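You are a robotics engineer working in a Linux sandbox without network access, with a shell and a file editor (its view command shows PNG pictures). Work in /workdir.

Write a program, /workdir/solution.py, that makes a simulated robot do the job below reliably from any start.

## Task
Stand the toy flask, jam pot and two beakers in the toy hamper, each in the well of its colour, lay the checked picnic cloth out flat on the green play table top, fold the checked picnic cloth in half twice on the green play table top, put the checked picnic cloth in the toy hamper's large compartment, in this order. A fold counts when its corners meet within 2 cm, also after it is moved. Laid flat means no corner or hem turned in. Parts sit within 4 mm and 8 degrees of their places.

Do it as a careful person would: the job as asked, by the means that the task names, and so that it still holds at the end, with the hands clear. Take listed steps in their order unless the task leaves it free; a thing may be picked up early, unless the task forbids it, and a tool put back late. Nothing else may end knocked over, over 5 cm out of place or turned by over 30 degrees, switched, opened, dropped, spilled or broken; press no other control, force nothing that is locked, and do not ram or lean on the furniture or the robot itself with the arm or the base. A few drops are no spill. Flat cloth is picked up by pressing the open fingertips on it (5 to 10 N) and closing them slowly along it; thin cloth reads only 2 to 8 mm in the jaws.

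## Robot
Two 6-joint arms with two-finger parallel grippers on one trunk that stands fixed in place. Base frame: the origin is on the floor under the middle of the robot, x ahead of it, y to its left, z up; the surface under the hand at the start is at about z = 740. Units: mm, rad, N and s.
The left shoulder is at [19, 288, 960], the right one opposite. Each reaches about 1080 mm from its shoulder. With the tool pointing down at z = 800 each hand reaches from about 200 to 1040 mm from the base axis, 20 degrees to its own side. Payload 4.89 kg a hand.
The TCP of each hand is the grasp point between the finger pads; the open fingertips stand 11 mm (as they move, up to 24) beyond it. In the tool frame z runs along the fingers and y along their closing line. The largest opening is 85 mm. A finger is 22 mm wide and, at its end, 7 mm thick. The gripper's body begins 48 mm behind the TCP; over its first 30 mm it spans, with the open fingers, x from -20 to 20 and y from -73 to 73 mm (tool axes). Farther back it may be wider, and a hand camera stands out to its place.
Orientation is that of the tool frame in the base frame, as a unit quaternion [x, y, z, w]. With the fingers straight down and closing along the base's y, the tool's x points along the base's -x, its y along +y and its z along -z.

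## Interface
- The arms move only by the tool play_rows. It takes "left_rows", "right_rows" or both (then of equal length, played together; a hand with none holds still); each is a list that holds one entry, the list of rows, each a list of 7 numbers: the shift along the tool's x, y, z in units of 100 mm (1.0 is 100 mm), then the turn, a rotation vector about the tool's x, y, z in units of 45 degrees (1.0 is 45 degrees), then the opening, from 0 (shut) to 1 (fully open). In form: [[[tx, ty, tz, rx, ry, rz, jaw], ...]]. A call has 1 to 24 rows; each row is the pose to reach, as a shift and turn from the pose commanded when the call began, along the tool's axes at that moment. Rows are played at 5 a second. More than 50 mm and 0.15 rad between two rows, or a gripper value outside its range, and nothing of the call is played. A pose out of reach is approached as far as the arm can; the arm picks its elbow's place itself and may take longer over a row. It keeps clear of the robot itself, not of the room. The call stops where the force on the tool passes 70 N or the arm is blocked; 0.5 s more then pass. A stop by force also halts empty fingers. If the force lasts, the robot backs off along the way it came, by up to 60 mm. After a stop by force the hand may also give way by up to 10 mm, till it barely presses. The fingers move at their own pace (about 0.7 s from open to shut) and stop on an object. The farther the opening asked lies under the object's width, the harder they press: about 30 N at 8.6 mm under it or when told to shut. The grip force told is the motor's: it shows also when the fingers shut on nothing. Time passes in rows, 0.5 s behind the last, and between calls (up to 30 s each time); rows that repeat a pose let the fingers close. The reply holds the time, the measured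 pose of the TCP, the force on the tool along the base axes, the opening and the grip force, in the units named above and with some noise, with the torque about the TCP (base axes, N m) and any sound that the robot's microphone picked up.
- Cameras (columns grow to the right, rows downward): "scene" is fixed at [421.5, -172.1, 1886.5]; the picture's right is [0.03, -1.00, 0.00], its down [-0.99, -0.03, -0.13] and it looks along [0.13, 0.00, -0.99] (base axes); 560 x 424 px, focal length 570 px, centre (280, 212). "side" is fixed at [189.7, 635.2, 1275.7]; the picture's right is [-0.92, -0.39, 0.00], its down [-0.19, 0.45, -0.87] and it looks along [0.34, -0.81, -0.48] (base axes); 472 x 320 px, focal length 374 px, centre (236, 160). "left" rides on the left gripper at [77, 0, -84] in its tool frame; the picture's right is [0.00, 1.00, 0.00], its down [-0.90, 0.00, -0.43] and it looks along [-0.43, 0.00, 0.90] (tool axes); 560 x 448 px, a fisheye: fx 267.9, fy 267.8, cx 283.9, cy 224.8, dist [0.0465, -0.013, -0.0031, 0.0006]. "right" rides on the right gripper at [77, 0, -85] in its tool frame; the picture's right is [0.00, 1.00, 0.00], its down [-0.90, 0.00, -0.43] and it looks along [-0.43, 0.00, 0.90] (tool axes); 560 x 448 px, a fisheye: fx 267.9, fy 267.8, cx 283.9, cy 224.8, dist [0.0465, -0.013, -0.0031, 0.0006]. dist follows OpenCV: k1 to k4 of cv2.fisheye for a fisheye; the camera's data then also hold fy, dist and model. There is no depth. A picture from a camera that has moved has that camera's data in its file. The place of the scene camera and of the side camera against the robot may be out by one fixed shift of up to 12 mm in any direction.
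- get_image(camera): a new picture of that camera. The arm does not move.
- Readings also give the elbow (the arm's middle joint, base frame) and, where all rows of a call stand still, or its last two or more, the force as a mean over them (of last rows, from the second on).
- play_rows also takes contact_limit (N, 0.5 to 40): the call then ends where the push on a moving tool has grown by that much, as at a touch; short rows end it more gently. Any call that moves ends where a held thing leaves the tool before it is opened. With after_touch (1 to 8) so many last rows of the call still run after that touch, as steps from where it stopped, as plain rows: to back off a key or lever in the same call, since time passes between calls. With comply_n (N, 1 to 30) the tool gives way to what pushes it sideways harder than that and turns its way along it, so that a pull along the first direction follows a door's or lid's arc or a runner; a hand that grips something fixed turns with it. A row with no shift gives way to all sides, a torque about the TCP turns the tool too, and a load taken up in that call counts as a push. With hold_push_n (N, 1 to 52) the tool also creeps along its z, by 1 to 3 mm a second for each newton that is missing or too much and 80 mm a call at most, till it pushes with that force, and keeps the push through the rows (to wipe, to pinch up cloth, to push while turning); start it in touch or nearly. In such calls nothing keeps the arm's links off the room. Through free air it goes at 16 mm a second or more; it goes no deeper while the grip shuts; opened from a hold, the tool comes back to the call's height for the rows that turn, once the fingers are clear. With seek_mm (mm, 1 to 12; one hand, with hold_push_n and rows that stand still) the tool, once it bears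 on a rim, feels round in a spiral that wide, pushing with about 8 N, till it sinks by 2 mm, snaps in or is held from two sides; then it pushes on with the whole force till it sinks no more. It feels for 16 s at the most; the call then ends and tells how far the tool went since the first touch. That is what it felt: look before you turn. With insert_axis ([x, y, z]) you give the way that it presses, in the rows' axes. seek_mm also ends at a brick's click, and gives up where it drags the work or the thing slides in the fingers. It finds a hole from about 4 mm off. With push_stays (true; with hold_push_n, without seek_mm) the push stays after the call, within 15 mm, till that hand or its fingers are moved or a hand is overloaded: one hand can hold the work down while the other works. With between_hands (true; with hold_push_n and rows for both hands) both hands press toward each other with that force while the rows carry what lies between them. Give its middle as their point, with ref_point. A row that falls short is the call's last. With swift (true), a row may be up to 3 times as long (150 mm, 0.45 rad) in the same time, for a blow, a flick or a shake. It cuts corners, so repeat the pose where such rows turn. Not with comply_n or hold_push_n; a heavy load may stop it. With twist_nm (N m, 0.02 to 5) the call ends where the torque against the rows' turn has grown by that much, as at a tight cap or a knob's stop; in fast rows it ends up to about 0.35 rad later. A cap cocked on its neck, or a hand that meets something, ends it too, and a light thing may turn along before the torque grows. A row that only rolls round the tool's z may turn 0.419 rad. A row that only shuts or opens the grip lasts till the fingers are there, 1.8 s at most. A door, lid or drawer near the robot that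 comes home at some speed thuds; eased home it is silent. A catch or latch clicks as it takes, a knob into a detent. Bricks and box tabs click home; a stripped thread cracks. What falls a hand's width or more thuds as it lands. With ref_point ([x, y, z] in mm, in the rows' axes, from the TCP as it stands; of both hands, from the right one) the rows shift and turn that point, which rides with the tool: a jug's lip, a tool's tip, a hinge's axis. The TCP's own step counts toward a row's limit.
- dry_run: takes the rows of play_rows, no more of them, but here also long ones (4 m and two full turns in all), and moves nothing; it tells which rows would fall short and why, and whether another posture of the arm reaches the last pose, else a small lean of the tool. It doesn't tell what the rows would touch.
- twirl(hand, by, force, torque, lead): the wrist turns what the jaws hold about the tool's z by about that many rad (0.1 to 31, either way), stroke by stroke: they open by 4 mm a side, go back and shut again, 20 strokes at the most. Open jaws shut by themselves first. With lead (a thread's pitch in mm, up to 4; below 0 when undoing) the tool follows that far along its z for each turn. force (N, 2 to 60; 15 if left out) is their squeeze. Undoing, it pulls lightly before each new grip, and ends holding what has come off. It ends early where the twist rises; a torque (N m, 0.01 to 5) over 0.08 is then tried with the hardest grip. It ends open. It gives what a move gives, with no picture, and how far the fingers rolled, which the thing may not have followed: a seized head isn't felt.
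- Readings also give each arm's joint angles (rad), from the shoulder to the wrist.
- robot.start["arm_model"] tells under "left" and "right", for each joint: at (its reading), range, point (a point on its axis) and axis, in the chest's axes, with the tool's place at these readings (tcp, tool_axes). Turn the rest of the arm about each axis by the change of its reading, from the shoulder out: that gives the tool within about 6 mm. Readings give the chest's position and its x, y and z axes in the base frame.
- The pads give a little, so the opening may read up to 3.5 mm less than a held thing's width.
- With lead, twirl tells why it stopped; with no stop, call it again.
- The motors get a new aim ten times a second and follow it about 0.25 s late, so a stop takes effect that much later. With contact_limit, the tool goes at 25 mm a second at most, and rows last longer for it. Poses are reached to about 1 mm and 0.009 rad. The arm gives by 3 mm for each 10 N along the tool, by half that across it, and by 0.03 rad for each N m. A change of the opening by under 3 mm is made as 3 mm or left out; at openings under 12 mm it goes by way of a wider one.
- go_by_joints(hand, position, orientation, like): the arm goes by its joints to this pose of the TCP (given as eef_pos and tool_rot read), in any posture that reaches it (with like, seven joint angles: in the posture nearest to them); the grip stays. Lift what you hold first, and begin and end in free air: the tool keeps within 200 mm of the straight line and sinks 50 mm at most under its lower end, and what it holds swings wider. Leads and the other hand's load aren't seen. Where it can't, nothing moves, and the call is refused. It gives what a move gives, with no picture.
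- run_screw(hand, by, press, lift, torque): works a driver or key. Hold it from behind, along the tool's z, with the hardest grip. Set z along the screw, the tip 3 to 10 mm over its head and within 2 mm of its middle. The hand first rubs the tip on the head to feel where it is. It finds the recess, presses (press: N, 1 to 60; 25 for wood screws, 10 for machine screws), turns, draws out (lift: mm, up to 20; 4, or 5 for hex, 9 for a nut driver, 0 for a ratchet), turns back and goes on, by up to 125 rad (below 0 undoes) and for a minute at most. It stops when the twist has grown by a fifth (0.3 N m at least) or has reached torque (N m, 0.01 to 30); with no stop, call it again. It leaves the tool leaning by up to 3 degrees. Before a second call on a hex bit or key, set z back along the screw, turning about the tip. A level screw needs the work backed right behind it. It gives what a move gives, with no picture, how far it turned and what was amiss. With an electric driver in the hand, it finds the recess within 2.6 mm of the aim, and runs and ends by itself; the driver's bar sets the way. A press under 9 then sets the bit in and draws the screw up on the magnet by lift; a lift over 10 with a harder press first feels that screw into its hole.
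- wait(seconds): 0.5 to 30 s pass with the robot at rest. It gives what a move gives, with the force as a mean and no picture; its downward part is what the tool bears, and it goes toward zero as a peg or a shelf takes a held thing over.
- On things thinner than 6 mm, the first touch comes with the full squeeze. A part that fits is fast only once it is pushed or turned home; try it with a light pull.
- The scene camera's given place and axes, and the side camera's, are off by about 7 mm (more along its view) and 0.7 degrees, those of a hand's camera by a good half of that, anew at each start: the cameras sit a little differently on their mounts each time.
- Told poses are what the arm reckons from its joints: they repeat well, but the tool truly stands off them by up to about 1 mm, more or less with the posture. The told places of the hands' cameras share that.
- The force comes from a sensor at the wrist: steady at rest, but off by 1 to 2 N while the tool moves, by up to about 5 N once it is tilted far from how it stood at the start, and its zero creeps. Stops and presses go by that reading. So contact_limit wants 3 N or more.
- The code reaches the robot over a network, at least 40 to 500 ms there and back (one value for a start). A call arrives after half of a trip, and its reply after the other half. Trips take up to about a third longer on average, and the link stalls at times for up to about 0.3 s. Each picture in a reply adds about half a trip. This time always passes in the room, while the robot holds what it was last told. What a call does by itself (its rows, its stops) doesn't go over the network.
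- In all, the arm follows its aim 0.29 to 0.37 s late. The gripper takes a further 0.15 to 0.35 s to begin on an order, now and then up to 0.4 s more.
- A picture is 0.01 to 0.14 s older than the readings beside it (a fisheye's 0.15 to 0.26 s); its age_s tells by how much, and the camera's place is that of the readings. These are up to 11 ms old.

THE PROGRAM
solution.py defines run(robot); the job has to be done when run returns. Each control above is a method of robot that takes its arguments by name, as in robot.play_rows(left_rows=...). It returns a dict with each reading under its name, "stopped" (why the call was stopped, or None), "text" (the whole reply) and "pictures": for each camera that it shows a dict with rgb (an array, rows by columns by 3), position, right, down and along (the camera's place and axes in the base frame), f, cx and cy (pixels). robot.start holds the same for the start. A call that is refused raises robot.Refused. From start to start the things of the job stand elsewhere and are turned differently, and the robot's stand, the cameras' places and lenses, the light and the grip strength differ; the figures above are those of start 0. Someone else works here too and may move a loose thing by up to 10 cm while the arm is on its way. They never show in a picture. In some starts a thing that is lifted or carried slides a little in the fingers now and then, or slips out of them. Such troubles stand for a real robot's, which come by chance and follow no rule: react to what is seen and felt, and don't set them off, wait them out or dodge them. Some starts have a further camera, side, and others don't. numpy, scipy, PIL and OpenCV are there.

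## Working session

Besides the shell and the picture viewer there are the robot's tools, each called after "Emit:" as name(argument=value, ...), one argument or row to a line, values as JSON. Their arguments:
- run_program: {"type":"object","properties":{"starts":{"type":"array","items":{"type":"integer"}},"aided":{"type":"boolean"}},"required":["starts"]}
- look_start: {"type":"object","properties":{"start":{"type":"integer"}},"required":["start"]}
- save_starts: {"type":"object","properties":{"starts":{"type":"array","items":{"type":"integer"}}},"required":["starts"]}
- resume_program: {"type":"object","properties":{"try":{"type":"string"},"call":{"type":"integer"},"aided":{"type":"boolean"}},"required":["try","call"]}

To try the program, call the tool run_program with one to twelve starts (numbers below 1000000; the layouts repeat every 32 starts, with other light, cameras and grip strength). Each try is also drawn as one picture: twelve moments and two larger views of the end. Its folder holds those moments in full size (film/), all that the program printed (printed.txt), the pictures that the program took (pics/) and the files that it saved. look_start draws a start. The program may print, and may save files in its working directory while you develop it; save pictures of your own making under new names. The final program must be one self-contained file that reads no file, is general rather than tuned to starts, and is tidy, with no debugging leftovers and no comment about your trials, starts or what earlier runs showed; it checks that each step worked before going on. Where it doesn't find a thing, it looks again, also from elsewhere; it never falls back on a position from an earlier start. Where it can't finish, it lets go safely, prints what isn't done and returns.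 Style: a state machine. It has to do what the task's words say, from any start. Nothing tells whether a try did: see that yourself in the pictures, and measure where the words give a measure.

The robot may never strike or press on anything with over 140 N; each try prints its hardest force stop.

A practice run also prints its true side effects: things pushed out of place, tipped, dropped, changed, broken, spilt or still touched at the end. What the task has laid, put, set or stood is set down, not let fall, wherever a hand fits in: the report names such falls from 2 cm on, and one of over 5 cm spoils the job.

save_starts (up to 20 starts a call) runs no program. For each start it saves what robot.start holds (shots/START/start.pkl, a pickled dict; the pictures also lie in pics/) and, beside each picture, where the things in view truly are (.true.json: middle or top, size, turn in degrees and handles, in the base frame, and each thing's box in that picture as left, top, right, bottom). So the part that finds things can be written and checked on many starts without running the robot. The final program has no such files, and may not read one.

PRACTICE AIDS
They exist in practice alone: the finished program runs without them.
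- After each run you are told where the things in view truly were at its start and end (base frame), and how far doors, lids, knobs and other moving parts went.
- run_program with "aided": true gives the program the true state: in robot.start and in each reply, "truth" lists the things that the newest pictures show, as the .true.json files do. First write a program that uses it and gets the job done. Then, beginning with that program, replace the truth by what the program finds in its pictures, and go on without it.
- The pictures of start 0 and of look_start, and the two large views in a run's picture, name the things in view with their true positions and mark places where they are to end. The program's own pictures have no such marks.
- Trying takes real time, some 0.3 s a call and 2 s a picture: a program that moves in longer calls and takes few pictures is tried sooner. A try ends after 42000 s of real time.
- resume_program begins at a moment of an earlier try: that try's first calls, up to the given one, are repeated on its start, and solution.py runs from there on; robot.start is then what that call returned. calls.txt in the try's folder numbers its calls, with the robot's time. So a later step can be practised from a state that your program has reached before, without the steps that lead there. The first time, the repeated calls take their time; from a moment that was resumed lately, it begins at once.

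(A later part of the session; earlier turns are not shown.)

```bash
cd /workdir/dev; sed -n 331,660p p6*.py
```

```text
        self.arms.move({RIGHT: pose}, {}, {RIGHT: pose.shifted(60 * UP)}, step=25)

    # ------------------------------------------------------------------------------------ handling the cloth

    def see_cloth(self):
        """Looks at the cloth and chooses the step that its shape calls for."""
        room = self.room
        self.cloth = cloth = self.find_cloth(360 if self.folds_begun else 440)
        if self.folds_begun == 2 and room.hamper.beyond(HAMPER_HALF, cloth.centre) < 0:
            return State.CHECK
        for folds in range(self.folds_begun, 0, -1):
            if self.is_folded(cloth, folds) and (self.cloth_steps_done > folds or self.is_neat(cloth, folds)):
                self.cloth_steps_done = 1 + folds
                ready = self.strip().overhang.min() > self.overhang - 5 and self.is_lined_up()
                return (State.FOLD_TWICE, State.PACK)[folds - 1] if ready else State.SLIDE
        self.folds_begun, self.cloth_steps_done = 0, 0
        return self.flattening_step()

    def find_cloth(self, distance):
        """The cloth as it lies now, seen whole from above."""
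        room = self.room
        for spot in room.table.world([(-40, -150), (0, 130), (100, -250), (-150, -250), (150, 200)]):
            for _ in range(3):
                view = self.look_at(at(spot if self.cloth_place is None else self.cloth_place, TABLE_Z), distance)
                room.table = find_near_edge(view, room.table)
                cloth = Cloth(view, room.table, room.hamper)
                self.cloth_place = cloth.centre if cloth.seen else None
                print("SEE", TS(), *(("share %.2f" % cloth.share, cloth.whole, cloth.sides.round(), "unev %.1f" % cloth.unevenness) if cloth.seen else ()))  #DBG
                if not cloth.seen or cloth.whole:
                    break
                distance += 40
            if cloth.seen:
                return cloth
        raise Trouble("the cloth is not in sight")

    def look_beside(self):
        """A second view from a little beside the last one, to tell heights by."""
        poses = self.arms.pose(RIGHT).shifted(at(90 * heading(np.pi * np.array([0.5, -0.5, 1.0, 0.0])), 0))
        self.travel({RIGHT: poses[np.argmax(np.minimum(self.room.slack(RIGHT, poses), 2 * Room.SPARE))]})
        return self.arms.look()

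    def holding(self):
        return [hand for hand in HANDS if self.arms.asked[hand] == 0 and self.arms.width(hand) > 0.4]

    def reach_cloth(self, poses):
        """Takes the hands to the cloth and, if it lies spread or folded, makes sure that it is still there."""
        self.travel({**PARKED, **poses})
        if self.cloth.unevenness < 14 and self.cloth.has_moved(self.arms.look()):
            raise Trouble("the cloth has been moved")

    def pinch(self, grips, push, upright=False):
        """Presses the open fingertips on the cloth and shuts them slowly, so that a ridge rises between them.

        For a ridge that stays upright, the jaws clamp it only once the fingertips are just off the table.
        """
        arms = self.arms
        self.reach_cloth(poses_of(grips))
        for wider in (0, 8, 16):
            opening = wider + float(max(grip.pose.opening for grip in grips.values()))
            if wider:
                arms.move(*({hand: grip.pose.but(opening=opening).shifted(rise * UP) for hand, grip in grips.items()}
                            for rise in (10, 10, 0)))
            openings = [opening] * 5 + list(np.linspace(opening, 12, int(opening) // 6)[1:]) + [0.0] * 2 * (not upright)
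            now = arms.poses(grips)
            with suppress(Trouble):
                arms.move(*({hand: now[hand].but(opening=jaw).shifted(grip.shift * (1 - jaw / opening))
                             for hand, grip in grips.items()} for jaw in openings), hold_push_n=push + wider / 4)
            W = [arms.width(hand) for hand in grips]  #DBG
            eased = {hand: pose.shifted((2 + ARM_GIVE * push) * UP) for hand, pose in arms.poses(grips).items()}
            with suppress(Trouble):
                arms.move(eased, {hand: pose.but(opening=0.0) for hand, pose in eased.items()}, step=3, hold=1)
            print("pinched", W, [(hand[0], arms.width(hand), round(arms.pose(hand).tip[2] - 740, 1), round(float(norm(grips[hand].pose.lean)), 1)) for hand in grips])  #DBG
            grips = {hand: grip for hand, grip in grips.items() if hand not in self.holding()}
            if not grips:
                return
        raise Trouble("the pinch missed the cloth")

    def carry(self, stations, step, **options):
        self.arms.move(*stations, step=step, hold=1, **options)
        if len(self.holding()) < len(stations[0]):
            raise Trouble("the cloth has slipped out of the jaws")

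    def open_out(self, outward, stroke):
        """Opens the jaws while they press on the cloth, which spreads the ridge; the hands give way outward."""
        poses, openings = self.arms.poses(outward), np.array([13, 13, 13, 13, 13, 20, 27, 34, 41, 48, 48])
        stations = [{hand: pose.but(opening=jaw).shifted(at(stroke * jaw / openings[-1] * heading(outward[hand]), 0))
                     for hand, pose in poses.items()} for jaw in openings]
        self.arms.move(stations[0], hold=1)
        self.arms.move(*stations[1:], hold_push_n=5)
        print("opened", [(round(self.arms.pose(h).tip[2] - 740, 1), self.arms.readings[h + "_contact_force"][2]) for h in outward])  #DBG
        self.lift(outward, 40, openings[-1])

    def lay(self, plan):
        self.arms.move(*plan.lay[:-1], step=30)
        self.arms.move(plan.lay[-1], step=8)
        SNAP(self, "laid")  #DBG
        outward = {hand: grip.outward + plan.swing for hand, grip in plan.grips.items()}
        self.tried = [np.array([plan.lay[-1][hand].tip[:2] + 60 * heading(way) for hand, way in outward.items()])]
        self.cloth_place = plan.goal.world((-CLOTH_SIDE / 2, 0))
        self.smoothed, self.uncurled, self.times_squared = [], [], 0
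        self.open_out(outward, CORNER_HOLD.stroke)

    def put_cloth_down(self):
        """Lowers lifted cloth onto the table; a hand that has lost its hold goes along."""
        arms, room = self.arms, self.room
        for attempt in range(3):
            poses = arms.poses()
            tips = np.array([poses[hand].tip for hand in self.holding()]).reshape(-1, 3)
            if np.all(tips[:, 2] < TABLE_Z + 25):
                return
            ways = ([{hand: room.reaching(hand, poses[hand].shifted(shift)) for hand in HANDS if arms.asked[hand] == 0}
                     for shift in shifts] for shifts in room.ways_down(tips))
            for stations in islice((way for way in ways if room.is_clear(poses, way)), attempt, attempt + 1):
                self.cloth_place = next(iter(stations[-1].values())).tip[:2]
                with suppress(Trouble):
                    arms.move(*stations, step=25)

    # ------------------------------------------------------------------------------------ laying it flat

    def lay_flat(self):
        cloth = self.cloth
        self.shares.append(cloth.share)
        stuck = len(self.shares) > 3 and max(self.shares[-3:]) < min(self.shares[-4] + 0.05, 0.85)
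        best = (-np.inf,)
        choices = [(promise - self.drawbacks(corners), corners) for promise, corners in self.choices(cloth, stuck)]
        for promise, corners in sorted(choices, key=lambda choice: -choice[0]):
            if promise > best[0]:
                for plan in self.spreading_plans(cloth, corners):
                    best = max(best, (promise - 0.25 * plan.cost, plan, corners), key=lambda entry: entry[0])
        if len(best) == 1:
            raise Trouble("no corner of the cloth can be reached")
        _, plan, corners = best
        print("CHOSE", [(TID(k.point), int(np.degrees(k.angle)), round(k.sureness, 1)) for k in corners], "d %d" % norm(corners[0].point - corners[-1].point), "merit %.1f cost %.1f swing %.1f lead %d" % (best[0], plan.cost, plan.swing, np.degrees(plan.goal.yaw)), "out", [int(np.degrees(wrap(g.outward + plan.swing - plan.goal.yaw))) for g in plan.grips.values()], "of", [(TID(k.point), round(k.sureness, 1)) for k in cloth.corners if k.sureness > .2 or TID(k.point) != "-"])  #DBG
        self.tried.append(np.array([corner.point for corner in corners]))
        self.pinch(plan.grips, 6)
        self.carry(plan.carry[:1], 38)
        if cloth.share < 0.75:
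            self.shake(plan.grips, plan.goal.yaw - plan.swing)
        self.carry(plan.carry[1:], 38)
        if len(corners) == 1:
            self.shares = []
        elif not self.is_taut_hem(corners):
            plan = self.stretch(plan, corners)
        self.lay(plan)
        return State.SEE_CLOTH

    def is_true_hem(self, corners):
        return corners[1].sureness > 0.5 or self.cloth.share > 0.75

    def is_taut_hem(self, corners):
        """Two corners have no slack between them if they are a side's length apart, or nearly so on smoothed cloth."""
        least = 0.87 if self.cloth.share > 0.85 else 0.97
        return norm(corners[0].point - corners[1].point) > least * CLOTH_SIDE and corners[1].sureness > 0.5

    def is_wide(self, cloth):
        """Small ripples spoil the folds, so at first the outline has to hold the whole area of the cloth."""
        return cloth.share > 1.005 - 0.02 * self.haste

    def is_flat(self, cloth):
        """The outline is the whole square out to its corners, and no stripe is missing along any side."""
        return (self.is_wide(cloth) and cloth.unevenness < 15 and not self.turned_corners(cloth) and np.all(np.abs(cloth.sides - CLOTH_SIDE) < 11)
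                and all(cloth.stripes_along(side)[1][-1] > CLOTH_SIDE - 1 for side in range(4)))

    def turned_corners(self, cloth, least=9.5):
        """The corners of the outline's box that the cloth falls short of by that much."""
        return [corner for corner in cloth.box if -cloth.depth(corner) > least]

    def choices(self, cloth, stuck):
        """Corners to take, singly or in pairs with the truer one first, each choice with how much it promises.

        Hung by one corner, a heap comes down as a kite with its side corners tucked under. Hung by its apex and a
        shoulder, the kite comes down with a whole hem showing, and hung by the ends of that hem it comes down flat.
        """
        doubled = cloth.share < 0.6 and cloth.unevenness < 26
        for corner in cloth.corners:
            yield 0.15 + 0.6 * corner.sureness + norm(corner.point - cloth.centre) / 600 - 0.8 * ramp(cloth.share, 0.4, 0.5), (corner,)
        if stuck or doubled:
            return
        length, shoulders = cloth.shoulders()
        for apex, shoulder, width in shoulders:
            yield ramp(length / CLOTH_SIDE, 1.0, 1.17) * (1.3 + width / 200), (apex, shoulder)
        for pair in permutations(cloth.corners, 2):
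            other, surer = sorted(pair, key=lambda corner: corner.sureness)
            span = norm(surer.point - other.point) / CLOTH_SIDE
            if 0.55 < span < 1.1:
                trust = 1.0 + surer.sureness + 0.8 * other.sureness + 0.5 * ramp(span, 0.93, 0.99)
                yield cloth.hem_between(*pair) * ramp(span, 0.35, 0.9) * trust, (surer, other)

    def drawbacks(self, corners):
        """What speaks against a choice: it has just been made, or it holds corners that are turned in.

        The table's edge combs out only the hem that trails, so the hems of a spread cloth take turns at that.
        """
        spread = self.cloth.share > 0.8
        repeats = sum(len(points) == len(corners) and all(norm(points - corner.point).min() < 45 + 25 * spread for corner in corners)
                      for points in self.tried)
        turned = sum(norm(corner.point - point) < 45 for corner, point in product(corners, self.turned_corners(self.cloth)))
        return 1.1 * repeats + 0.5 * turned if spread else 0.6 * repeats

    def spreading_plans(self, cloth, corners):
        room, origin = self.room, np.mean([corner.point for corner in corners], axis=0)
        if len(corners) == 1:
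            start, hold = Frame(origin, bearing(-corners[0].sides.sum(axis=0))), CORNER_HOLD
        else:
            line = corners[0].point - corners[1].point
            start = Frame(origin, bearing(left_of(line) * (1 if left_of(line) @ (origin - cloth.centre) > 0 else -1)))
            span = max(norm(line), CLOTH_SIDE)
            hold = hem_hold(span, 0.0, start.local(corners[0].point)[1], self.is_true_hem(corners))
            if not self.is_taut_hem(corners):
                hold = hold._replace(widen=span - norm(line), dip=0.0)
        for order in permutations(corners):
            sites = {hand: corner_sites(cloth, corner, room.hamper, start.yaw, len(corners) == 2)
                     for hand, corner in zip((RIGHT, LEFT), order)}
            plan = room.plan_on_table(room.grips(sites, CORNER_PINCH), start, hold)
            if plan:
                yield plan

    def shake(self, hands, lead):
        """Shakes the hanging cloth, well above the toys, so that its bunches fall open."""
        poses = self.arms.poses(hands)
        for rise, way in product((90, 40), (-1, 1)):
            low, high = ({hand: self.room.reaching(hand, pose.shifted(shift)) for hand, pose in poses.items()}
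                         for shift in (rise * UP, at(way * 70 * heading(lead), rise + 80)))
            if self.room.is_clear(self.arms.poses(), [low, high]):
                SNAP(self, "unshaken")  #DBG
                self.carry([low], 38)
                self.carry([high, high, low, low] * 3 + [high, low] * 3 + [low] * 2, 130, swift=True)
                self.carry([poses], 20)
                SNAP(self, "shaken")  #DBG
                return

    def stretch(self, plan, corners):
        """Draws the hands apart till the held edge is taut, which tells its length, and plans anew how to lay it."""
        arms, room, poses = self.arms, self.room, self.arms.poses()
        line = poses[LEFT].tip - poses[RIGHT].tip
        for span, left_part in product(CLOTH_SIDE * np.array([1.16, 1.05, 0.95, 0.85]), (0.5, 0.2, 0.8)):
            wider = unit(line) * max(span - norm(line), 0)
            apart = {hand: room.reaching(hand, poses[hand].shifted(wider * part))
                     for hand, part in zip(HANDS, (left_part, left_part - 1))}
            if room.is_clear(poses, [apart]):
                break
        else:
            raise Trouble("there is no room to stretch the cloth")
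        closer = {hand: pose.shifted(-SIDE[hand] * 8 * unit(line)) for hand, pose in poses.items()}
        if room.is_clear(poses, [closer]):
            arms.move(closer)
        taut = arms.move(apart, step=4, contact_limit=3.5)
        poses = arms.poses()
        line, middle = poses[LEFT].tip - poses[RIGHT].tip, (poses[LEFT].tip + poses[RIGHT].tip) / 2
        print("stretched", taut, int(norm(line)), int(span), [arms.width(hand) for hand in HANDS]); SNAP(self, "taut")  #DBG
        if len(self.holding()) < 2 or not taut and norm(line) > 1.1 * CLOTH_SIDE:
            raise Trouble("the hands do not hold one edge of the cloth")
        arms.move({hand: pose.shifted(-SIDE[hand] * 4 * unit(line)) for hand, pose in poses.items()})
        grips = {hand: Grip(arms.pose(hand), grip.outward + plan.swing) for hand, grip in plan.grips.items()}
        start = Frame(middle[:2] + 20 * heading(plan.goal.yaw), plan.goal.yaw)
        span = norm(line) + sum(10 + 3 * grip.draw for grip in plan.grips.values())
        surer_side = left_of(heading(plan.goal.yaw - plan.swing)) @ (corners[0].point - corners[1].point)
        hold = hem_hold(span, 0.0, surer_side, self.is_true_hem(corners))._replace(lead=plan.goal.yaw, keenness=0.25)
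        if better := room.plan_on_table([grips], start, hold):
            self.carry(better.carry, 30)
            return better
        excess = max(norm(plan.lay[0][LEFT].tip - plan.lay[0][RIGHT].tip) - norm(line) + 8, 0)
        lay = [shifted(station, {hand: -SIDE[hand] * excess / 2 * unit(line) for hand in HANDS}) for station in plan.lay]
        if not room.is_clear(arms.poses(), lay):
            raise Trouble("there is no room to lay the cloth")
        return plan._replace(lay=lay)

    def flaws(self):
        """The sides of a spread cloth that are yet to be drawn taut, each as its two ends and a shift for the whole.

        Ridges shorten a side. A hem at the table's edge is drawn in by the opposite side.
        """
        cloth, table = self.cloth, self.room.table
        depths = table.local(cloth.outline)[:, 0] + TABLE_HALF[0]
        hangs = depths.min() < 4
        if cloth.share < 0.78 - 0.13 * hangs or cloth.unevenness > 32:
            return []
        ends = np.stack([cloth.tips, np.roll(cloth.tips, -1, axis=0)], axis=1)
        lengths = np.clip(norm(ends[:, 1] - ends[:, 0]), cloth.sides - 4, cloth.sides)
        shortest = CLOTH_SIDE - (9 if self.is_wide(cloth) else 4)
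        flaws = [(ends[side], np.zeros(2)) for side in np.argsort(lengths) if lengths[side] < shortest]
        if hangs:
            far_side = table.local(ends.mean(axis=1))[:, 0].argmax()
            missing = CLOTH_SIDE - cloth.sides[[far_side - 1, far_side - 3]].min()
            flaws.insert(0, (ends[far_side], np.clip(missing + 18, 30, 95) * heading(table.yaw)))
        pulls = 2 if cloth.share > 0.9 else 1
        return [flaw for flaw in flaws if sum(norm(flaw[0].mean(axis=0) - place) < 80 for place in self.smoothed) < pulls]

    def curls(self):
        """The corners of a spread cloth that fall short and are yet to be swept out."""
        if self.cloth.share < 0.92 or self.cloth.unevenness > 32:
            return []
        return [corner for corner in self.turned_corners(self.cloth, 6.0)
                if all(norm(corner - place) > 80 for place in self.uncurled)]

    def flattening_step(self):
        if self.flaws():
            return State.SMOOTH
        if self.curls():
            return State.UNCURL
        if not self.is_flat(self.cloth):
            return State.LAY_FLAT
        self.cloth_steps_done, skew = 1, np.ptp(self.cloth.diagonals)
        print("skew", np.diff(self.cloth.diagonals))  #DBG
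        if skew > 8 + 1.5 * self.times_squared and self.times_squared < 3:
            return State.SQUARE_UP
        return State.FOLD_ONCE if skew < 20 + 15 * self.haste else State.LAY_FLAT

    def smooth(self):
        """Presses a fingertip on each end of a side, or else of a line farther in, and draws the two apart."""
        (one, other), shift = self.flaws()[0]
        cloth, middle, along = self.cloth, (one + other) / 2, unit(other - one)
        self.smoothed.append(middle)
        for inset in (16, 40, 70, 100, 130):
            line = middle + inset * unit(cloth.centre - middle) + np.arange(-170, 171)[:, None] * along
            line = line[[cloth.depth(point) > 0 for point in line]]
            stroke = max(CLOTH_SIDE + 8 - len(line), 8) / 2 * along
            if self.draw_apart(line[[9, -10]], (shift - stroke, shift + stroke)):
                print("pulled", [TID(p) for p in (one, other)], int(norm(other - one)), inset, int(norm(shift)))  #DBG
                return State.SEE_CLOTH
        return self.flattening_step()

    def square_up(self):
        """Draws the ends of the shorter diagonal apart, for a cloth that lies askew would fold askew."""
        self.times_squared += 1
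        one, other = self.cloth.tips[self.cloth.diagonals.argmin()::2]
        along = unit(other - one)
        stroke = (1 + np.ptp(self.cloth.diagonals) / 3) * along
        for inset in (24, 45, 70, 100):
            if self.draw_apart((one + inset * along, other - inset * along), (-stroke, stroke)):
```

```bash
cd /workdir/dev; sed -n 661,950p p6*.py; ls -la --time-style=full-iso ed1[0-5].py p?_*.py ../solution.py
```

```text
                print("squared", [TID(p) for p in (one, other)], inset, norm(stroke).round(1))  #DBG
                return State.SEE_CLOTH
        return self.flattening_step()

    def draw_apart(self, spots, shifts):
        """Presses a fingertip on each of two spots and shifts them; tells whether they were within reach."""
        found = self.strokes(spots, shifts)
        if found:
            poses, apart = found
            self.reach_cloth(poses)
            self.arms.move(*[poses] * 6, apart, step=3, hold=1, hold_push_n=5)
            self.lift(HANDS, 40, 0.0)
        return bool(found)

    def uncurl(self):
        """Sweeps a fingertip out to a corner, just above the cloth, which turns a curl over, and presses that flat."""
        corner = self.curls()[0]
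        self.uncurled.append(corner)
        outward = unit(corner - self.cloth.centre)
        found = self.strokes([corner - 58 * outward], [52 * outward])
        if not found:
            return self.flattening_step()
        above, ends = found
        self.reach_cloth(above)
        low, ends = (shifted(station, dict.fromkeys(HANDS, -3.5 * UP)) for station in (above, ends))
        self.arms.move(low, {}, ends, step=5, hold=1)
        if self.room.table.beyond(TABLE_HALF, corner) < 0:
            self.arms.move(ends, hold=6, hold_push_n=5)
        print("swept", TID(corner - 8 * outward), int(-self.cloth.depth(corner)), [(round(self.arms.pose(h).tip[2] - 740, 1), round(float(norm(ends[h].lean)), 1)) for h in ends])  #DBG
        self.lift(ends, 40, 0.0)
        return State.SEE_CLOTH

    def strokes(self, spots, shifts):
        """Poses of shut fingertips just above one or two spots of the cloth and their poses after the shifts, or None."""
        room, line = self.room, bearing(spots[1] - spots[0] if len(spots) == 2 else shifts[0])
        sites = [[Site(at(spot, TABLE_Z + 8), line + skew, 0.2 * abs(skew)) for skew in (0, -0.8, 0.8, 1.57)] for spot in spots]
        ways = [grips for hands in permutations(HANDS, len(spots)) for grips in room.grips(dict(zip(hands, sites)), 0.0)]
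        for poses in map(poses_of, sorted(ways, key=lambda grips: sum(grip.cost for grip in grips.values()))):
            ends = {hand: room.reaching(hand, poses[hand].shifted(at(shift, 0))) for hand, shift in zip(poses, shifts)}
            if room.is_clear({**PARKED, **poses}, [ends]) and room.way(self.arms.poses(), {**PARKED, **poses}, TRAVEL_Z):
                return poses, ends
        return None

    # ------------------------------------------------------------------------------------ folding and packing

    def fold_once(self):
        """Lifts the cloth by a ridge along one of its middle lines, so that its halves hang together, and lays it."""
        plans = []
        for left, right in zip(self.cloth.middles, np.roll(self.cloth.middles, 2, axis=0)):
            start, inward = Frame((left + right) / 2, bearing(left_of(right - left))), 15 * unit(right - left)
            sites = [[Site(at(spot, TABLE_Z + 8), start.yaw, 0.0)] for spot in (left + inward, right - inward)]
            ways = [way for order in permutations(sites) for way in self.room.grips(dict(zip(HANDS, order)), FOLD_PINCH)]
            plans.append(self.room.plan_on_table(ways, start, FOLD_HOLD))
        plan = min(filter(None, plans), key=lambda plan: plan.cost, default=None)
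        if plan is None:
            return State.LAY_FLAT
        print("plan cost %.1f swing %.1f lead %d" % (plan.cost, plan.swing, np.degrees(plan.goal.yaw)), plan.goal.origin, "end leans", [round(float(norm(p.lean)), 1) for p in plan.lay[-1].values()])  #DBG
        self.pinch(plan.grips, 8, upright=True)
        self.carry(plan.carry[:1], 22)
        self.carry(plan.carry[1:], 22)
        self.folds_begun, self.cloth_place, self.crease_side = 1, plan.goal.world((-CLOTH_SIDE / 4, 0)), plan.goal.yaw
        self.arms.move(*plan.lay, step=21)
        self.lift(HANDS, 35, 30.0)
        return State.SEE_CLOTH

    def is_folded(self, cloth, folds):
        """Layers that lie askew on each other make the outline larger than its share of the cloth's sides.

        A corner of the upper half that has turned in leaves the outline whole, but it breaks the checks.
        """
        parts = np.roll([1.0, 0.5, 1.0, 0.5], cloth.sides.argmax()) if folds == 1 else 0.5
        excess = cloth.sides / parts - CLOTH_SIDE
        overhangs = self.room.table.beyond(TABLE_HALF, cloth.box).max() > 0
        open_corners = np.argsort(cloth.box @ heading(self.crease_side))[:2] if folds == 1 else []
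        print("disorder", [round(float(cloth.disorder(i)), 2) for i in (open_corners if folds == 1 else range(4))])  #DBG
        return (cloth.unevenness < (24 if overhangs else 18) and excess.max() < (24 if folds == 1 else 34)
                and excess.min() > (-90 if overhangs else -28 if folds == 1 else -46)
                and all(cloth.disorder(index) < 0.34 + 0.2 * self.haste for index in open_corners))

    def is_neat(self, cloth, folds, leeway=0.0):
        """A fresh fold is held to a closer outline, and may not bulge as it does where a layer has been left behind."""
        bulge = cloth.bulge(self.look_beside(), 2 if folds == 1 else 40)
        print("neat", folds, round(float(bulge), 1))  #DBG
        if folds == 1:
            excess = [bulge - 12.5, cloth.unevenness - 14]
        else:
            disorder = max(map(cloth.disorder, range(4)))
            excess = [2 * (bulge - 8.7 - leeway), cloth.unevenness - 8.6, cloth.sides.max() - 159, 12 * (disorder - 0.2) - leeway]
        return max(excess) < 3 * self.haste

    @property
    def haste(self):
        """Grows from 0 to 1 as the tries to lay the cloth flat run out."""
        return ramp(self.visits[State.LAY_FLAT], 10, 26)

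    @property
    def overhang(self):
        """How far the end that is taken next may stand out over the table's edge without drooping much."""
        return FOLD_OVERHANG if self.cloth_steps_done == 3 else OPEN_END_OVERHANG

    def cloth_frame(self):
        """The frame in the middle of the folded cloth, with x away from the end that is taken next, and its half size."""
        box = self.cloth.box
        halves = side_middles(box) - box.mean(axis=0)
        ahead = np.argmax((self.cloth_steps_done == 2) * norm(halves) + 0.1 * halves @ heading(self.room.table.yaw))
        return Frame(box.mean(axis=0), bearing(halves[ahead])), norm(halves[[ahead, ahead - 1]])

    def next_route(self, strip):
        """The cost and the stations of the next step for cloth that lies so, and how far it is drawn in on the way."""
        room = self.room
        if self.cloth_steps_done == 3:
            place = Frame(room.table.local(room.compartment.origin), room.hamper.yaw - room.table.yaw)
            return *room.stations(partial(strip.packing, place)), 0
        for drawn in (0, 50, 95):
            cost, route = room.stations(partial(strip.folding, drawn))
            if cost < 1.5:
                break
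        return cost + drawn / 250, route, drawn

    def strip(self):
        """The folded cloth in the table's frame. An overhanging end doesn't show well, so it goes by the earlier lengths."""
        seen = Strip.of(self.room.table.local(self.cloth.box))
        if self.lengths is None or seen.overhang.max() < -3:
            return seen
        return seen._replace(near=seen.far + unit(seen.near - seen.far) * self.lengths[:, None])

    def is_lined_up(self):
        """The cloth lies square to the near edge with its end close by, at a place that suits the next step."""
        strip = self.strip()
        short = (self.overhang - strip.overhang.mean(), 0)
        print("edge", self.room.table.world((-250, 0)), "overhang", strip.overhang, self.lengths)  #DBG
        return (abs(self.cloth_frame()[0].yaw - self.room.table.yaw) < 0.12 and short[0] < 50
                and strip.overhang.max() < (-3 if self.lengths is None else self.overhang + 4.5)
                and self.next_route(strip._replace(near=strip.near - short, far=strip.far - short))[0] < 2)

    def slide(self):
        """Lines the folded cloth up with the near edge; once it is, pushes its end out as far as it bears itself."""
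        room, strip = self.room, self.strip()
        start, half = self.cloth_frame()
        if self.is_lined_up():
            self.lengths = norm(strip.far - strip.near)
            start = start._replace(yaw=room.table.yaw + bearing(left_of(strip.near[1] - strip.near[0])))
            places = [room.table.local(start.origin) - (self.overhang - self.overrun - strip.overhang.mean(), 0)]
        else:
            if self.lengths is not None:
                self.overrun = float(np.clip(strip.overhang.mean() - self.overhang, 0, 3))
            self.lengths = None
            corners = (half + (0, 4)) * list(product((-1, 1), repeat=2)) + (half[0] - self.overhang - TABLE_HALF[0], 0)
            costs = {y: self.next_route(Strip.of(corners + (0, y)))[0] for y in (0, -20, 15, 30, 45, -40, -70, -110)}
            places = [(half[0] + 12 - TABLE_HALF[0], y) for y in sorted(costs, key=lambda y: costs[y] + abs(y) / 300)
                      if costs[y] < 2]
        stations, place = self.sliding_plan(start, half[0] - 50 if self.cloth_steps_done == 2 else 0, places)
        print("slide", np.array(place), start.origin - room.table.world(place), round(float(start.yaw), 2), [" ".join("%d" % round(10 * norm(s[h].lean)) for s in stations) for h in stations[0]])  #DBG
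        self.reach_cloth({hand: pose.shifted(2 * UP) for hand, pose in stations[0].items()})
        self.arms.move(*[stations[0]] * 5, *stations, step=14 if self.lengths is None else 7, hold=1, hold_push_n=7)
        self.cloth_place = room.table.world((half[0] - TABLE_HALF[0], place[1]))
        self.crease_side += stations[-1][RIGHT].yaw - stations[0][RIGHT].yaw
        self.lift(stations[0], 30, 65.0)
        return State.SEE_CLOTH

    def sliding_plan(self, start, spread, places):
        """The stations of the best slide to one of the places, and that place; with no spread one hand does it."""
        room, plans = self.room, []
        for place, beside in product(places, (0, 35) if spread else (0,)):
            spots, goal = list({(-spread, beside), (spread, beside)}), Frame(room.table.world(place), room.table.yaw)
            for yaw in (start.yaw, start.yaw - 2 * np.pi * np.sign(start.yaw) / len(spots)):
                plans += [(*way, place) for way in room.slides(spots, start._replace(yaw=yaw), goal)]
            if any(cost < 1.5 for cost, *_ in plans):
                break
        if not plans:
            raise Trouble("the cloth is out of the hands' reach")
        return min(plans, key=lambda plan: plan[0])[1:]

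    def scoop(self, route):
        """Takes the overhanging end by its side edges, close to the table; on a miss the hands go back the way they came."""
        arms, ahead = self.arms, at(heading(self.room.table.yaw), 0)
        above, back, close, *low = route.enter
        print("slant", [(round(float(norm(p.lean)), 1), round(float(np.arcsin(unit(p.lean) @ ahead[:2])), 2), round(float(p.yaw), 1)) for p in above.values()])  #DBG
        self.reach_cloth(above)
        if arms.move(back, step=6, contact_limit=5):
            arms.move(above, step=8)
            raise Trouble("a finger has come down on the table's edge")
        shifts = {hand: self.feel_edge(hand, close[hand], ahead) for hand in HANDS}
        close, beside, under, *shut = (shifted(station, shifts) for station in (close, *low, *route.shut))
        if arms.move(beside, under, step=5, contact_limit=10):
            self.room.flattest_scoop = max(min(norm(pose.lean) for pose in under.values()) - 0.1, 0.6)
            arms.move(close, back, above, step=8)
            raise Trouble("a hand has met the table")
        PICS(self, "under")  #DBG
        self.lengths = None
        arms.move(*shut, hold=2)
        PICS(self, "shut")  #DBG
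        if min(map(arms.width, HANDS)) < (1.4 if self.cloth_steps_done == 2 else 2.5):
            with suppress(Trouble):
                arms.move(*shut[::-1], under)
            arms.move(under, beside, back, above, step=8)
            raise Trouble("the jaws have missed a layer of the cloth")

    def feel_edge(self, hand, pose, ahead):
        """The shift that puts the hand's lower finger as close to the table's edge as the pose means it to be."""
        gap = GRIP_OFF_EDGE - FINGER_HALF_WIDTH
        touched = self.arms.move({hand: pose.shifted((gap + 11) * ahead)}, step=1.2, hold=1, contact_limit=4)
        reached = (self.arms.pose(hand).tip - pose.tip) @ ahead
        print("felt", hand, touched, "x %.1f off %.1f" % (self.arms.pose(hand).tip[0] + 11, reached - gap), self.arms.readings[hand + "_contact_force"])  #DBG
        shift = np.clip(reached - gap - 0.5, -6, 8) * touched * ahead
        self.arms.move({hand: pose.shifted(shift)})
        return shift

    def release(self, leave, hands):
        leave = [{hand: station[hand] for hand in hands} for station in leave]
        with suppress(Trouble):
            self.arms.move(leave[0], hold=2)
        self.arms.move(leave[1], {}, {}, *leave[2:], step=8)

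    def fold_twice(self):
        """Turns the near end over onto the far one, looking halfway where the far corners have slid to.

        A finger that is drawn out would drag the cloth along, so the other hand holds or pins it meanwhile.
        """
        table, strip = self.room.table, self.strip()
        _, route, drawn = self.next_route(strip)
        self.scoop(route)
        self.carry(route.lift, 15)
        expected = -drawn * heading(table.yaw)
        shifts = dict(zip(HANDS, at(self.cloth.slid(self.arms.look(), table.world(strip.far), expected) - expected, 0)))
        print("up", drawn, TS())  #DBG
        self.folds_begun = 2
        self.cloth_place = table.world(strip.far.mean(axis=0) - (drawn + CLOTH_SIDE / 4, 0))
        land, leave = ([shifted(station, shifts) for station in part] for part in (route.land, route.leave))
        self.carry(land, 15)
        PICS(self, "down"); print("forces", [self.arms.readings[h + "_contact_force"] for h in HANDS], [(self.arms.pose(h).tip - land[-1][h].tip) for h in HANDS])  #DBG
        self.release(leave, [LEFT])
        PICS(self, "half")  #DBG
        above, close, pressing = ({LEFT: land[-1][LEFT].shifted(at(rotated((-14, -14), table.yaw), rise))} for rise in (35, 5, -13))
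        self.arms.move(above, close, step=14)
        self.arms.move(pressing, step=2.5, contact_limit=4)
        print("pin", round(self.arms.pose(LEFT).tip[2] - 740, 1), self.arms.readings["left_contact_force"])  #DBG
        self.release(leave, [RIGHT])
        self.arms.move(above, step=14)
        return State.SEE_CLOTH

    def pack(self):
        """Lifts the cloth by its last fold, which leaves the corners undisturbed, and lays it in the hamper."""
        self.see_hamper()
        cost, route, _ = self.next_route(self.strip())
        if np.isinf(cost):
            raise Trouble("there is no free way into the hamper")
        self.scoop(route)
        self.carry(route.lift[:1] * 3 + route.lift[1:-1], 16)
        self.carry(route.lift[-1:] * 2, 22)
        self.cloth_place = self.room.compartment.origin
        self.carry(route.land, 15)
        PICS(self, "down")  #DBG
        self.release(route.leave, HANDS)
        return State.CHECK

    def see_hamper(self):
        for _ in range(3):
            view = self.look_at(at(self.room.hamper.origin, HAMPER_FLOOR_Z), 300)
            if not self.follow_hamper(view):
                break
        return view

    def check(self):
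        room, view = self.room, self.see_hamper()
        room.stood = [toy for toy in TOYS if room.in_well(toy).likeness(view, view.colour(toy.colour)) > 0.35]
        cloth = Cloth(view, room.table, room.hamper, HAMPER_FLOOR_Z + 6)
        print("END", TS(), [round(room.in_well(toy).likeness(view, view.colour(toy.colour)), 2) for toy in TOYS], *(("share %.2f" % cloth.share, cloth.sides.round(), "unev %.1f" % cloth.unevenness, room.compartment.local(cloth.centre)) if cloth.seen else ()))  #DBG
        if len(room.stood) < len(TOYS):
            return State.STAND_TOYS
        inside = cloth.seen and room.compartment.beyond(COMPARTMENT_HALF, cloth.outline).max() < 8
        if inside and self.is_folded(cloth, 2) and self.is_neat(cloth, 2, leeway=1.5):
            self.cloth_steps_done = 4
            return State.DONE
        self.folds_begun = 0
        return State.SEE_CLOTH


def run(robot):
    job = Job(robot)
    job.work()
    if job.steps_left():
        print("Not done: " + "; ".join(step.value for step in job.steps_left()) + ".")
-rw-r--r-- 1 agent agent 128904 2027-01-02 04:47:14.689052233 +0000 ../solution.py
-rw-r--r-- 1 agent agent   6836 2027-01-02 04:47:14.625875998 +0000 ed10.py
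-rw-r--r-- 1 agent agent   3585 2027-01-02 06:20:33.964813027 +0000 ed11.py
-rw-r--r-- 1 agent agent   1390 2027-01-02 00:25:36.186587240 +0000 ed12.py
-rw-r--r-- 1 agent agent   1046 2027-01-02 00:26:06.710471798 +0000 ed13.py
-rw-r--r-- 1 agent agent    406 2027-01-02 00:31:14.867844974 +0000 ed14.py
-rw-r--r-- 1 agent agent   1587 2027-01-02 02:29:46.287893097 +0000 ed15.py
-rw-r--r-- 1 agent agent  13268 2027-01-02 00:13:16.648581478 +0000 p1_base.py
-rw-r--r-- 1 agent agent   7185 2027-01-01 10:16:02.538548060 +0000 p2_vision.py
-rw-r--r-- 1 agent agent  10151 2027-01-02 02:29:46.303221711 +0000 p3_toys.py
-rw-r--r-- 1 agent agent  12180 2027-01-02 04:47:14.660220256 +0000 p4_cloth.py
-rw-r--r-- 1 agent agent  29820 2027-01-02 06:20:33.989584717 +0000 p5_plan.py
-rw-r--r-- 1 agent agent  54441 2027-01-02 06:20:33.990861119 +0000 p6_job.py
```

```bash
cd /workdir/dev; awk 'length>120{print FNR": "$0}' /tmp/c.py | cut -c1-170
```

```text
282:                 path = {hand: rows.shifted((self.pose(hand).tip - rows.tip[first - 1]) * UP) for hand, rows in path.items()}
323:     values = cv2.remap(np.asarray(layer, np.float32), pixels.reshape(len(pixels), -1, 2).astype(np.float32), None, blend)
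487:         circle = least_squares(lambda c: norm(points - c[:2]) - c[2], [*centre, WELL_RADIUS], loss="cauchy", f_scale=0.6)
623:     best = max((guess.fitted(view, LEVEL_AXES, () if guess.upright else UP) for guess in likely), key=merit, default=None)
678:         stray = (red > 0.5) & (cv2.dilate(self.mask, self.brush(12)) == 0) & (norm(self.grid.points - view.position) < 240)
879:                 np.where(index < Posture.HAND_AND_WRIST, norm(np.maximum(np.abs(balls[..., :2]) - CHEST_HALF, 0)), np.inf)]
964:             return max(self.table.beyond(TABLE_HALF, points).max(), -self.hamper.beyond(HAMPER_HALF, points).min()) < -margin
1024:                 stations.append({hand: poses[hand].but(tip=at(point, poses[hand].tip[2])) for hand, point in zip(hands, points)})
1046:                     pose = ideal if len(poses) < scooping or self.slack(hand, ideal) >= 0 else self.reaching(hand, ideal)
1072:             crowding = np.maximum(self.table.beyond(TABLE_HALF - 30, points), -self.hamper.beyond(HAMPER_HALF + 45, points))
1104:         """The poses that the hands end in, once they have taken the pinched cloth from frame to frame, and their cost."""
1106:         heights = floor_under(goal.origin, self.hamper) + hold.slope[-1][1] + FINGER_HALF_WIDTH * np.sin(np.abs(self.LEANS))
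1112:             choices[hand] = poses, np.where(np.minimum(self.slack(hand, poses), self.slack(hand, opened)) >= 1, cost, np.inf)
1133:         carry = [station(Frame(start.origin + (first.origin - start.origin) * part, first.yaw - first_swing * (1 - part)),
1136:         drawn_back = {hand: pose.but(opening=44.0).shifted(at(hold.stroke * heading(grips[hand].outward + swing), 0) - 40 * pose.rot[:, 2])
1192: FOLD_HOLD = Hold([(200, 150), (200, 124), (140, 98), (60, 48), (0, 5)], 0, HALF_CLOTH, side_middles(HALF_CLOTH)[::2], dip=65.0)
1217:             spots, cost = corner.point + (CORNER_INSET + np.arange(8, 24, 3)[:, None]) * middle, 0.5 * ramp(corner.angle, 0.9, 1.4)
1222:         cost, draw = cost + (1.4 * abs(leading) if paired else 0.4 * (1 - leading)), paired * CORNER_PINCH / 4 * (1 - leading ** 2)
1245:         ahead, skew = bearing(left_of(tips[1] - tips[0])), SIDE[hand] * aslant * max(np.cos(self.roll), -1.0 * (aslant > 0))
1246:         pose = Pose(at(tips[HANDS.index(hand)], TABLE_Z + height), ahead + skew * (aslant > 0) + flip + SIDE[hand] * self.roll,
1255:         return [self.opened(13.0, 3), self.opened(34.0, 3), self.opened(34.0, out, rise), self.opened(34.0, out + 13, rise + 35)]
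1279:         """Steps that bring the lower fingertips under the drooping side edges, and steps that raise them as the jaws shut."""
1283:         beside, back = held.opened(widest, inset + 11), held._replace(tips=held.tips - (6, 0)).opened(widest, inset + 11)
1286:                 [held.opened(opening, 0, -depth * (opening / widest) ** 2) for opening in (*np.linspace(widest - 5, 14, 7), 0.0)])
1316:         return Route(*self.scoop(inset, lean), [*lift, Step(behind, length + 50, 0.9, 1.0)], land, land[-1].leaving(19, 16))
1369:         self.first_views = [View(picture, np.zeros(6)) for name, picture in robot.start["pictures"].items() if name != "side"]
1417:             self.arms.move(poses, {}, {hand: pose.shifted(-height * pose.rot[:, 2]) for hand, pose in poses.items()}, step=20)
1453:             view = self.look_at(at(room.hamper.world(spot), WELL_RIM_Z), distance + 15 * (self.visits[State.SURVEY] - 1), yaw)
1501:         for spot, yaw, aslant in (((20, -180), 1.57, 0.42), ((0, 0), 0.1, 0.1), ((40, -180), 0.0, 0.42), ((190, -40), 0.0, 0.3),
1507:             found = [find_toy(view, toy, room.table, room.hamper) for toy in TOYS if toy not in (*room.stood, *room.loose)]
1531:         turns = np.arange(-2.4, 2.5, 0.2) if sighting.upright else wrap(bearing(sighting.axis) - away + np.array([0, np.pi]))
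1557:         touched = arms.move({RIGHT: grip.but(tip=at(grip.tip, arms.pose(RIGHT).tip[2] - 10))}, {RIGHT: grip}, contact_limit=6)
1580:         held, place = self.take_toy(sighting, lambda held: held.standing(room.in_well(toy).level(0), room.hamper.yaw + turns))
1623:         held, place = self.take_toy(sighting, lambda held: held.standing(spots, yaws), lambda held: held.lying(spots, homeward))
1793:         return (self.is_wide(cloth) and cloth.unevenness < 15 and not self.turned_corners(cloth) and np.all(np.abs(cloth.sides - CLOTH_SIDE) < 11)
1808:             yield 0.15 + 0.6 * corner.sureness + norm(corner.point - cloth.centre) / 600 - 0.8 * ramp(cloth.share, 0.4, 0.5), (corner,)
1827:         repeats = sum(len(points) == len(corners) and all(norm(points - corner.point).min() < 45 + 25 * spread for corner in corners)
1829:         turned = sum(norm(corner.point - point) < 45 for corner, point in product(corners, self.turned_corners(self.cloth)))
1892:         lay = [shifted(station, {hand: -SIDE[hand] * excess / 2 * unit(line) for hand in HANDS}) for station in plan.lay]
1916:         return [flaw for flaw in flaws if sum(norm(flaw[0].mean(axis=0) - place) < 80 for place in self.smoothed) < pulls]
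1989:         """Poses of shut fingertips just above one or two spots of the cloth and their poses after the shifts, or None."""
1991:         sites = [[Site(at(spot, TABLE_Z + 8), line + skew, 0.2 * abs(skew)) for skew in (0, -0.8, 0.8, 1.57)] for spot in spots]
1992:         ways = [grips for hands in permutations(HANDS, len(spots)) for grips in room.grips(dict(zip(hands, sites)), 0.0)]
1995:             if room.is_clear({**PARKED, **poses}, [ends]) and room.way(self.arms.poses(), {**PARKED, **poses}, TRAVEL_Z):
2007:             ways = [way for order in permutations(sites) for way in self.room.grips(dict(zip(HANDS, order)), FOLD_PINCH)]
2040:             excess = [2 * (bulge - 8.7 - leeway), cloth.unevenness - 8.6, cloth.sides.max() - 159, 12 * (disorder - 0.2) - leeway]
2054:         """The frame in the middle of the folded cloth, with x away from the end that is taken next, and its half size."""
2073:         """The folded cloth in the table's frame. An overhanging end doesn't show well, so it goes by the earlier lengths."""
2125:         """Takes the overhanging end by its side edges, close to the table; on a miss the hands go back the way they came."""
2177:         above, close, pressing = ({LEFT: land[-1][LEFT].shifted(at(rotated((-14, -14), table.yaw), rise))} for rise in (35, 5, -13))
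```

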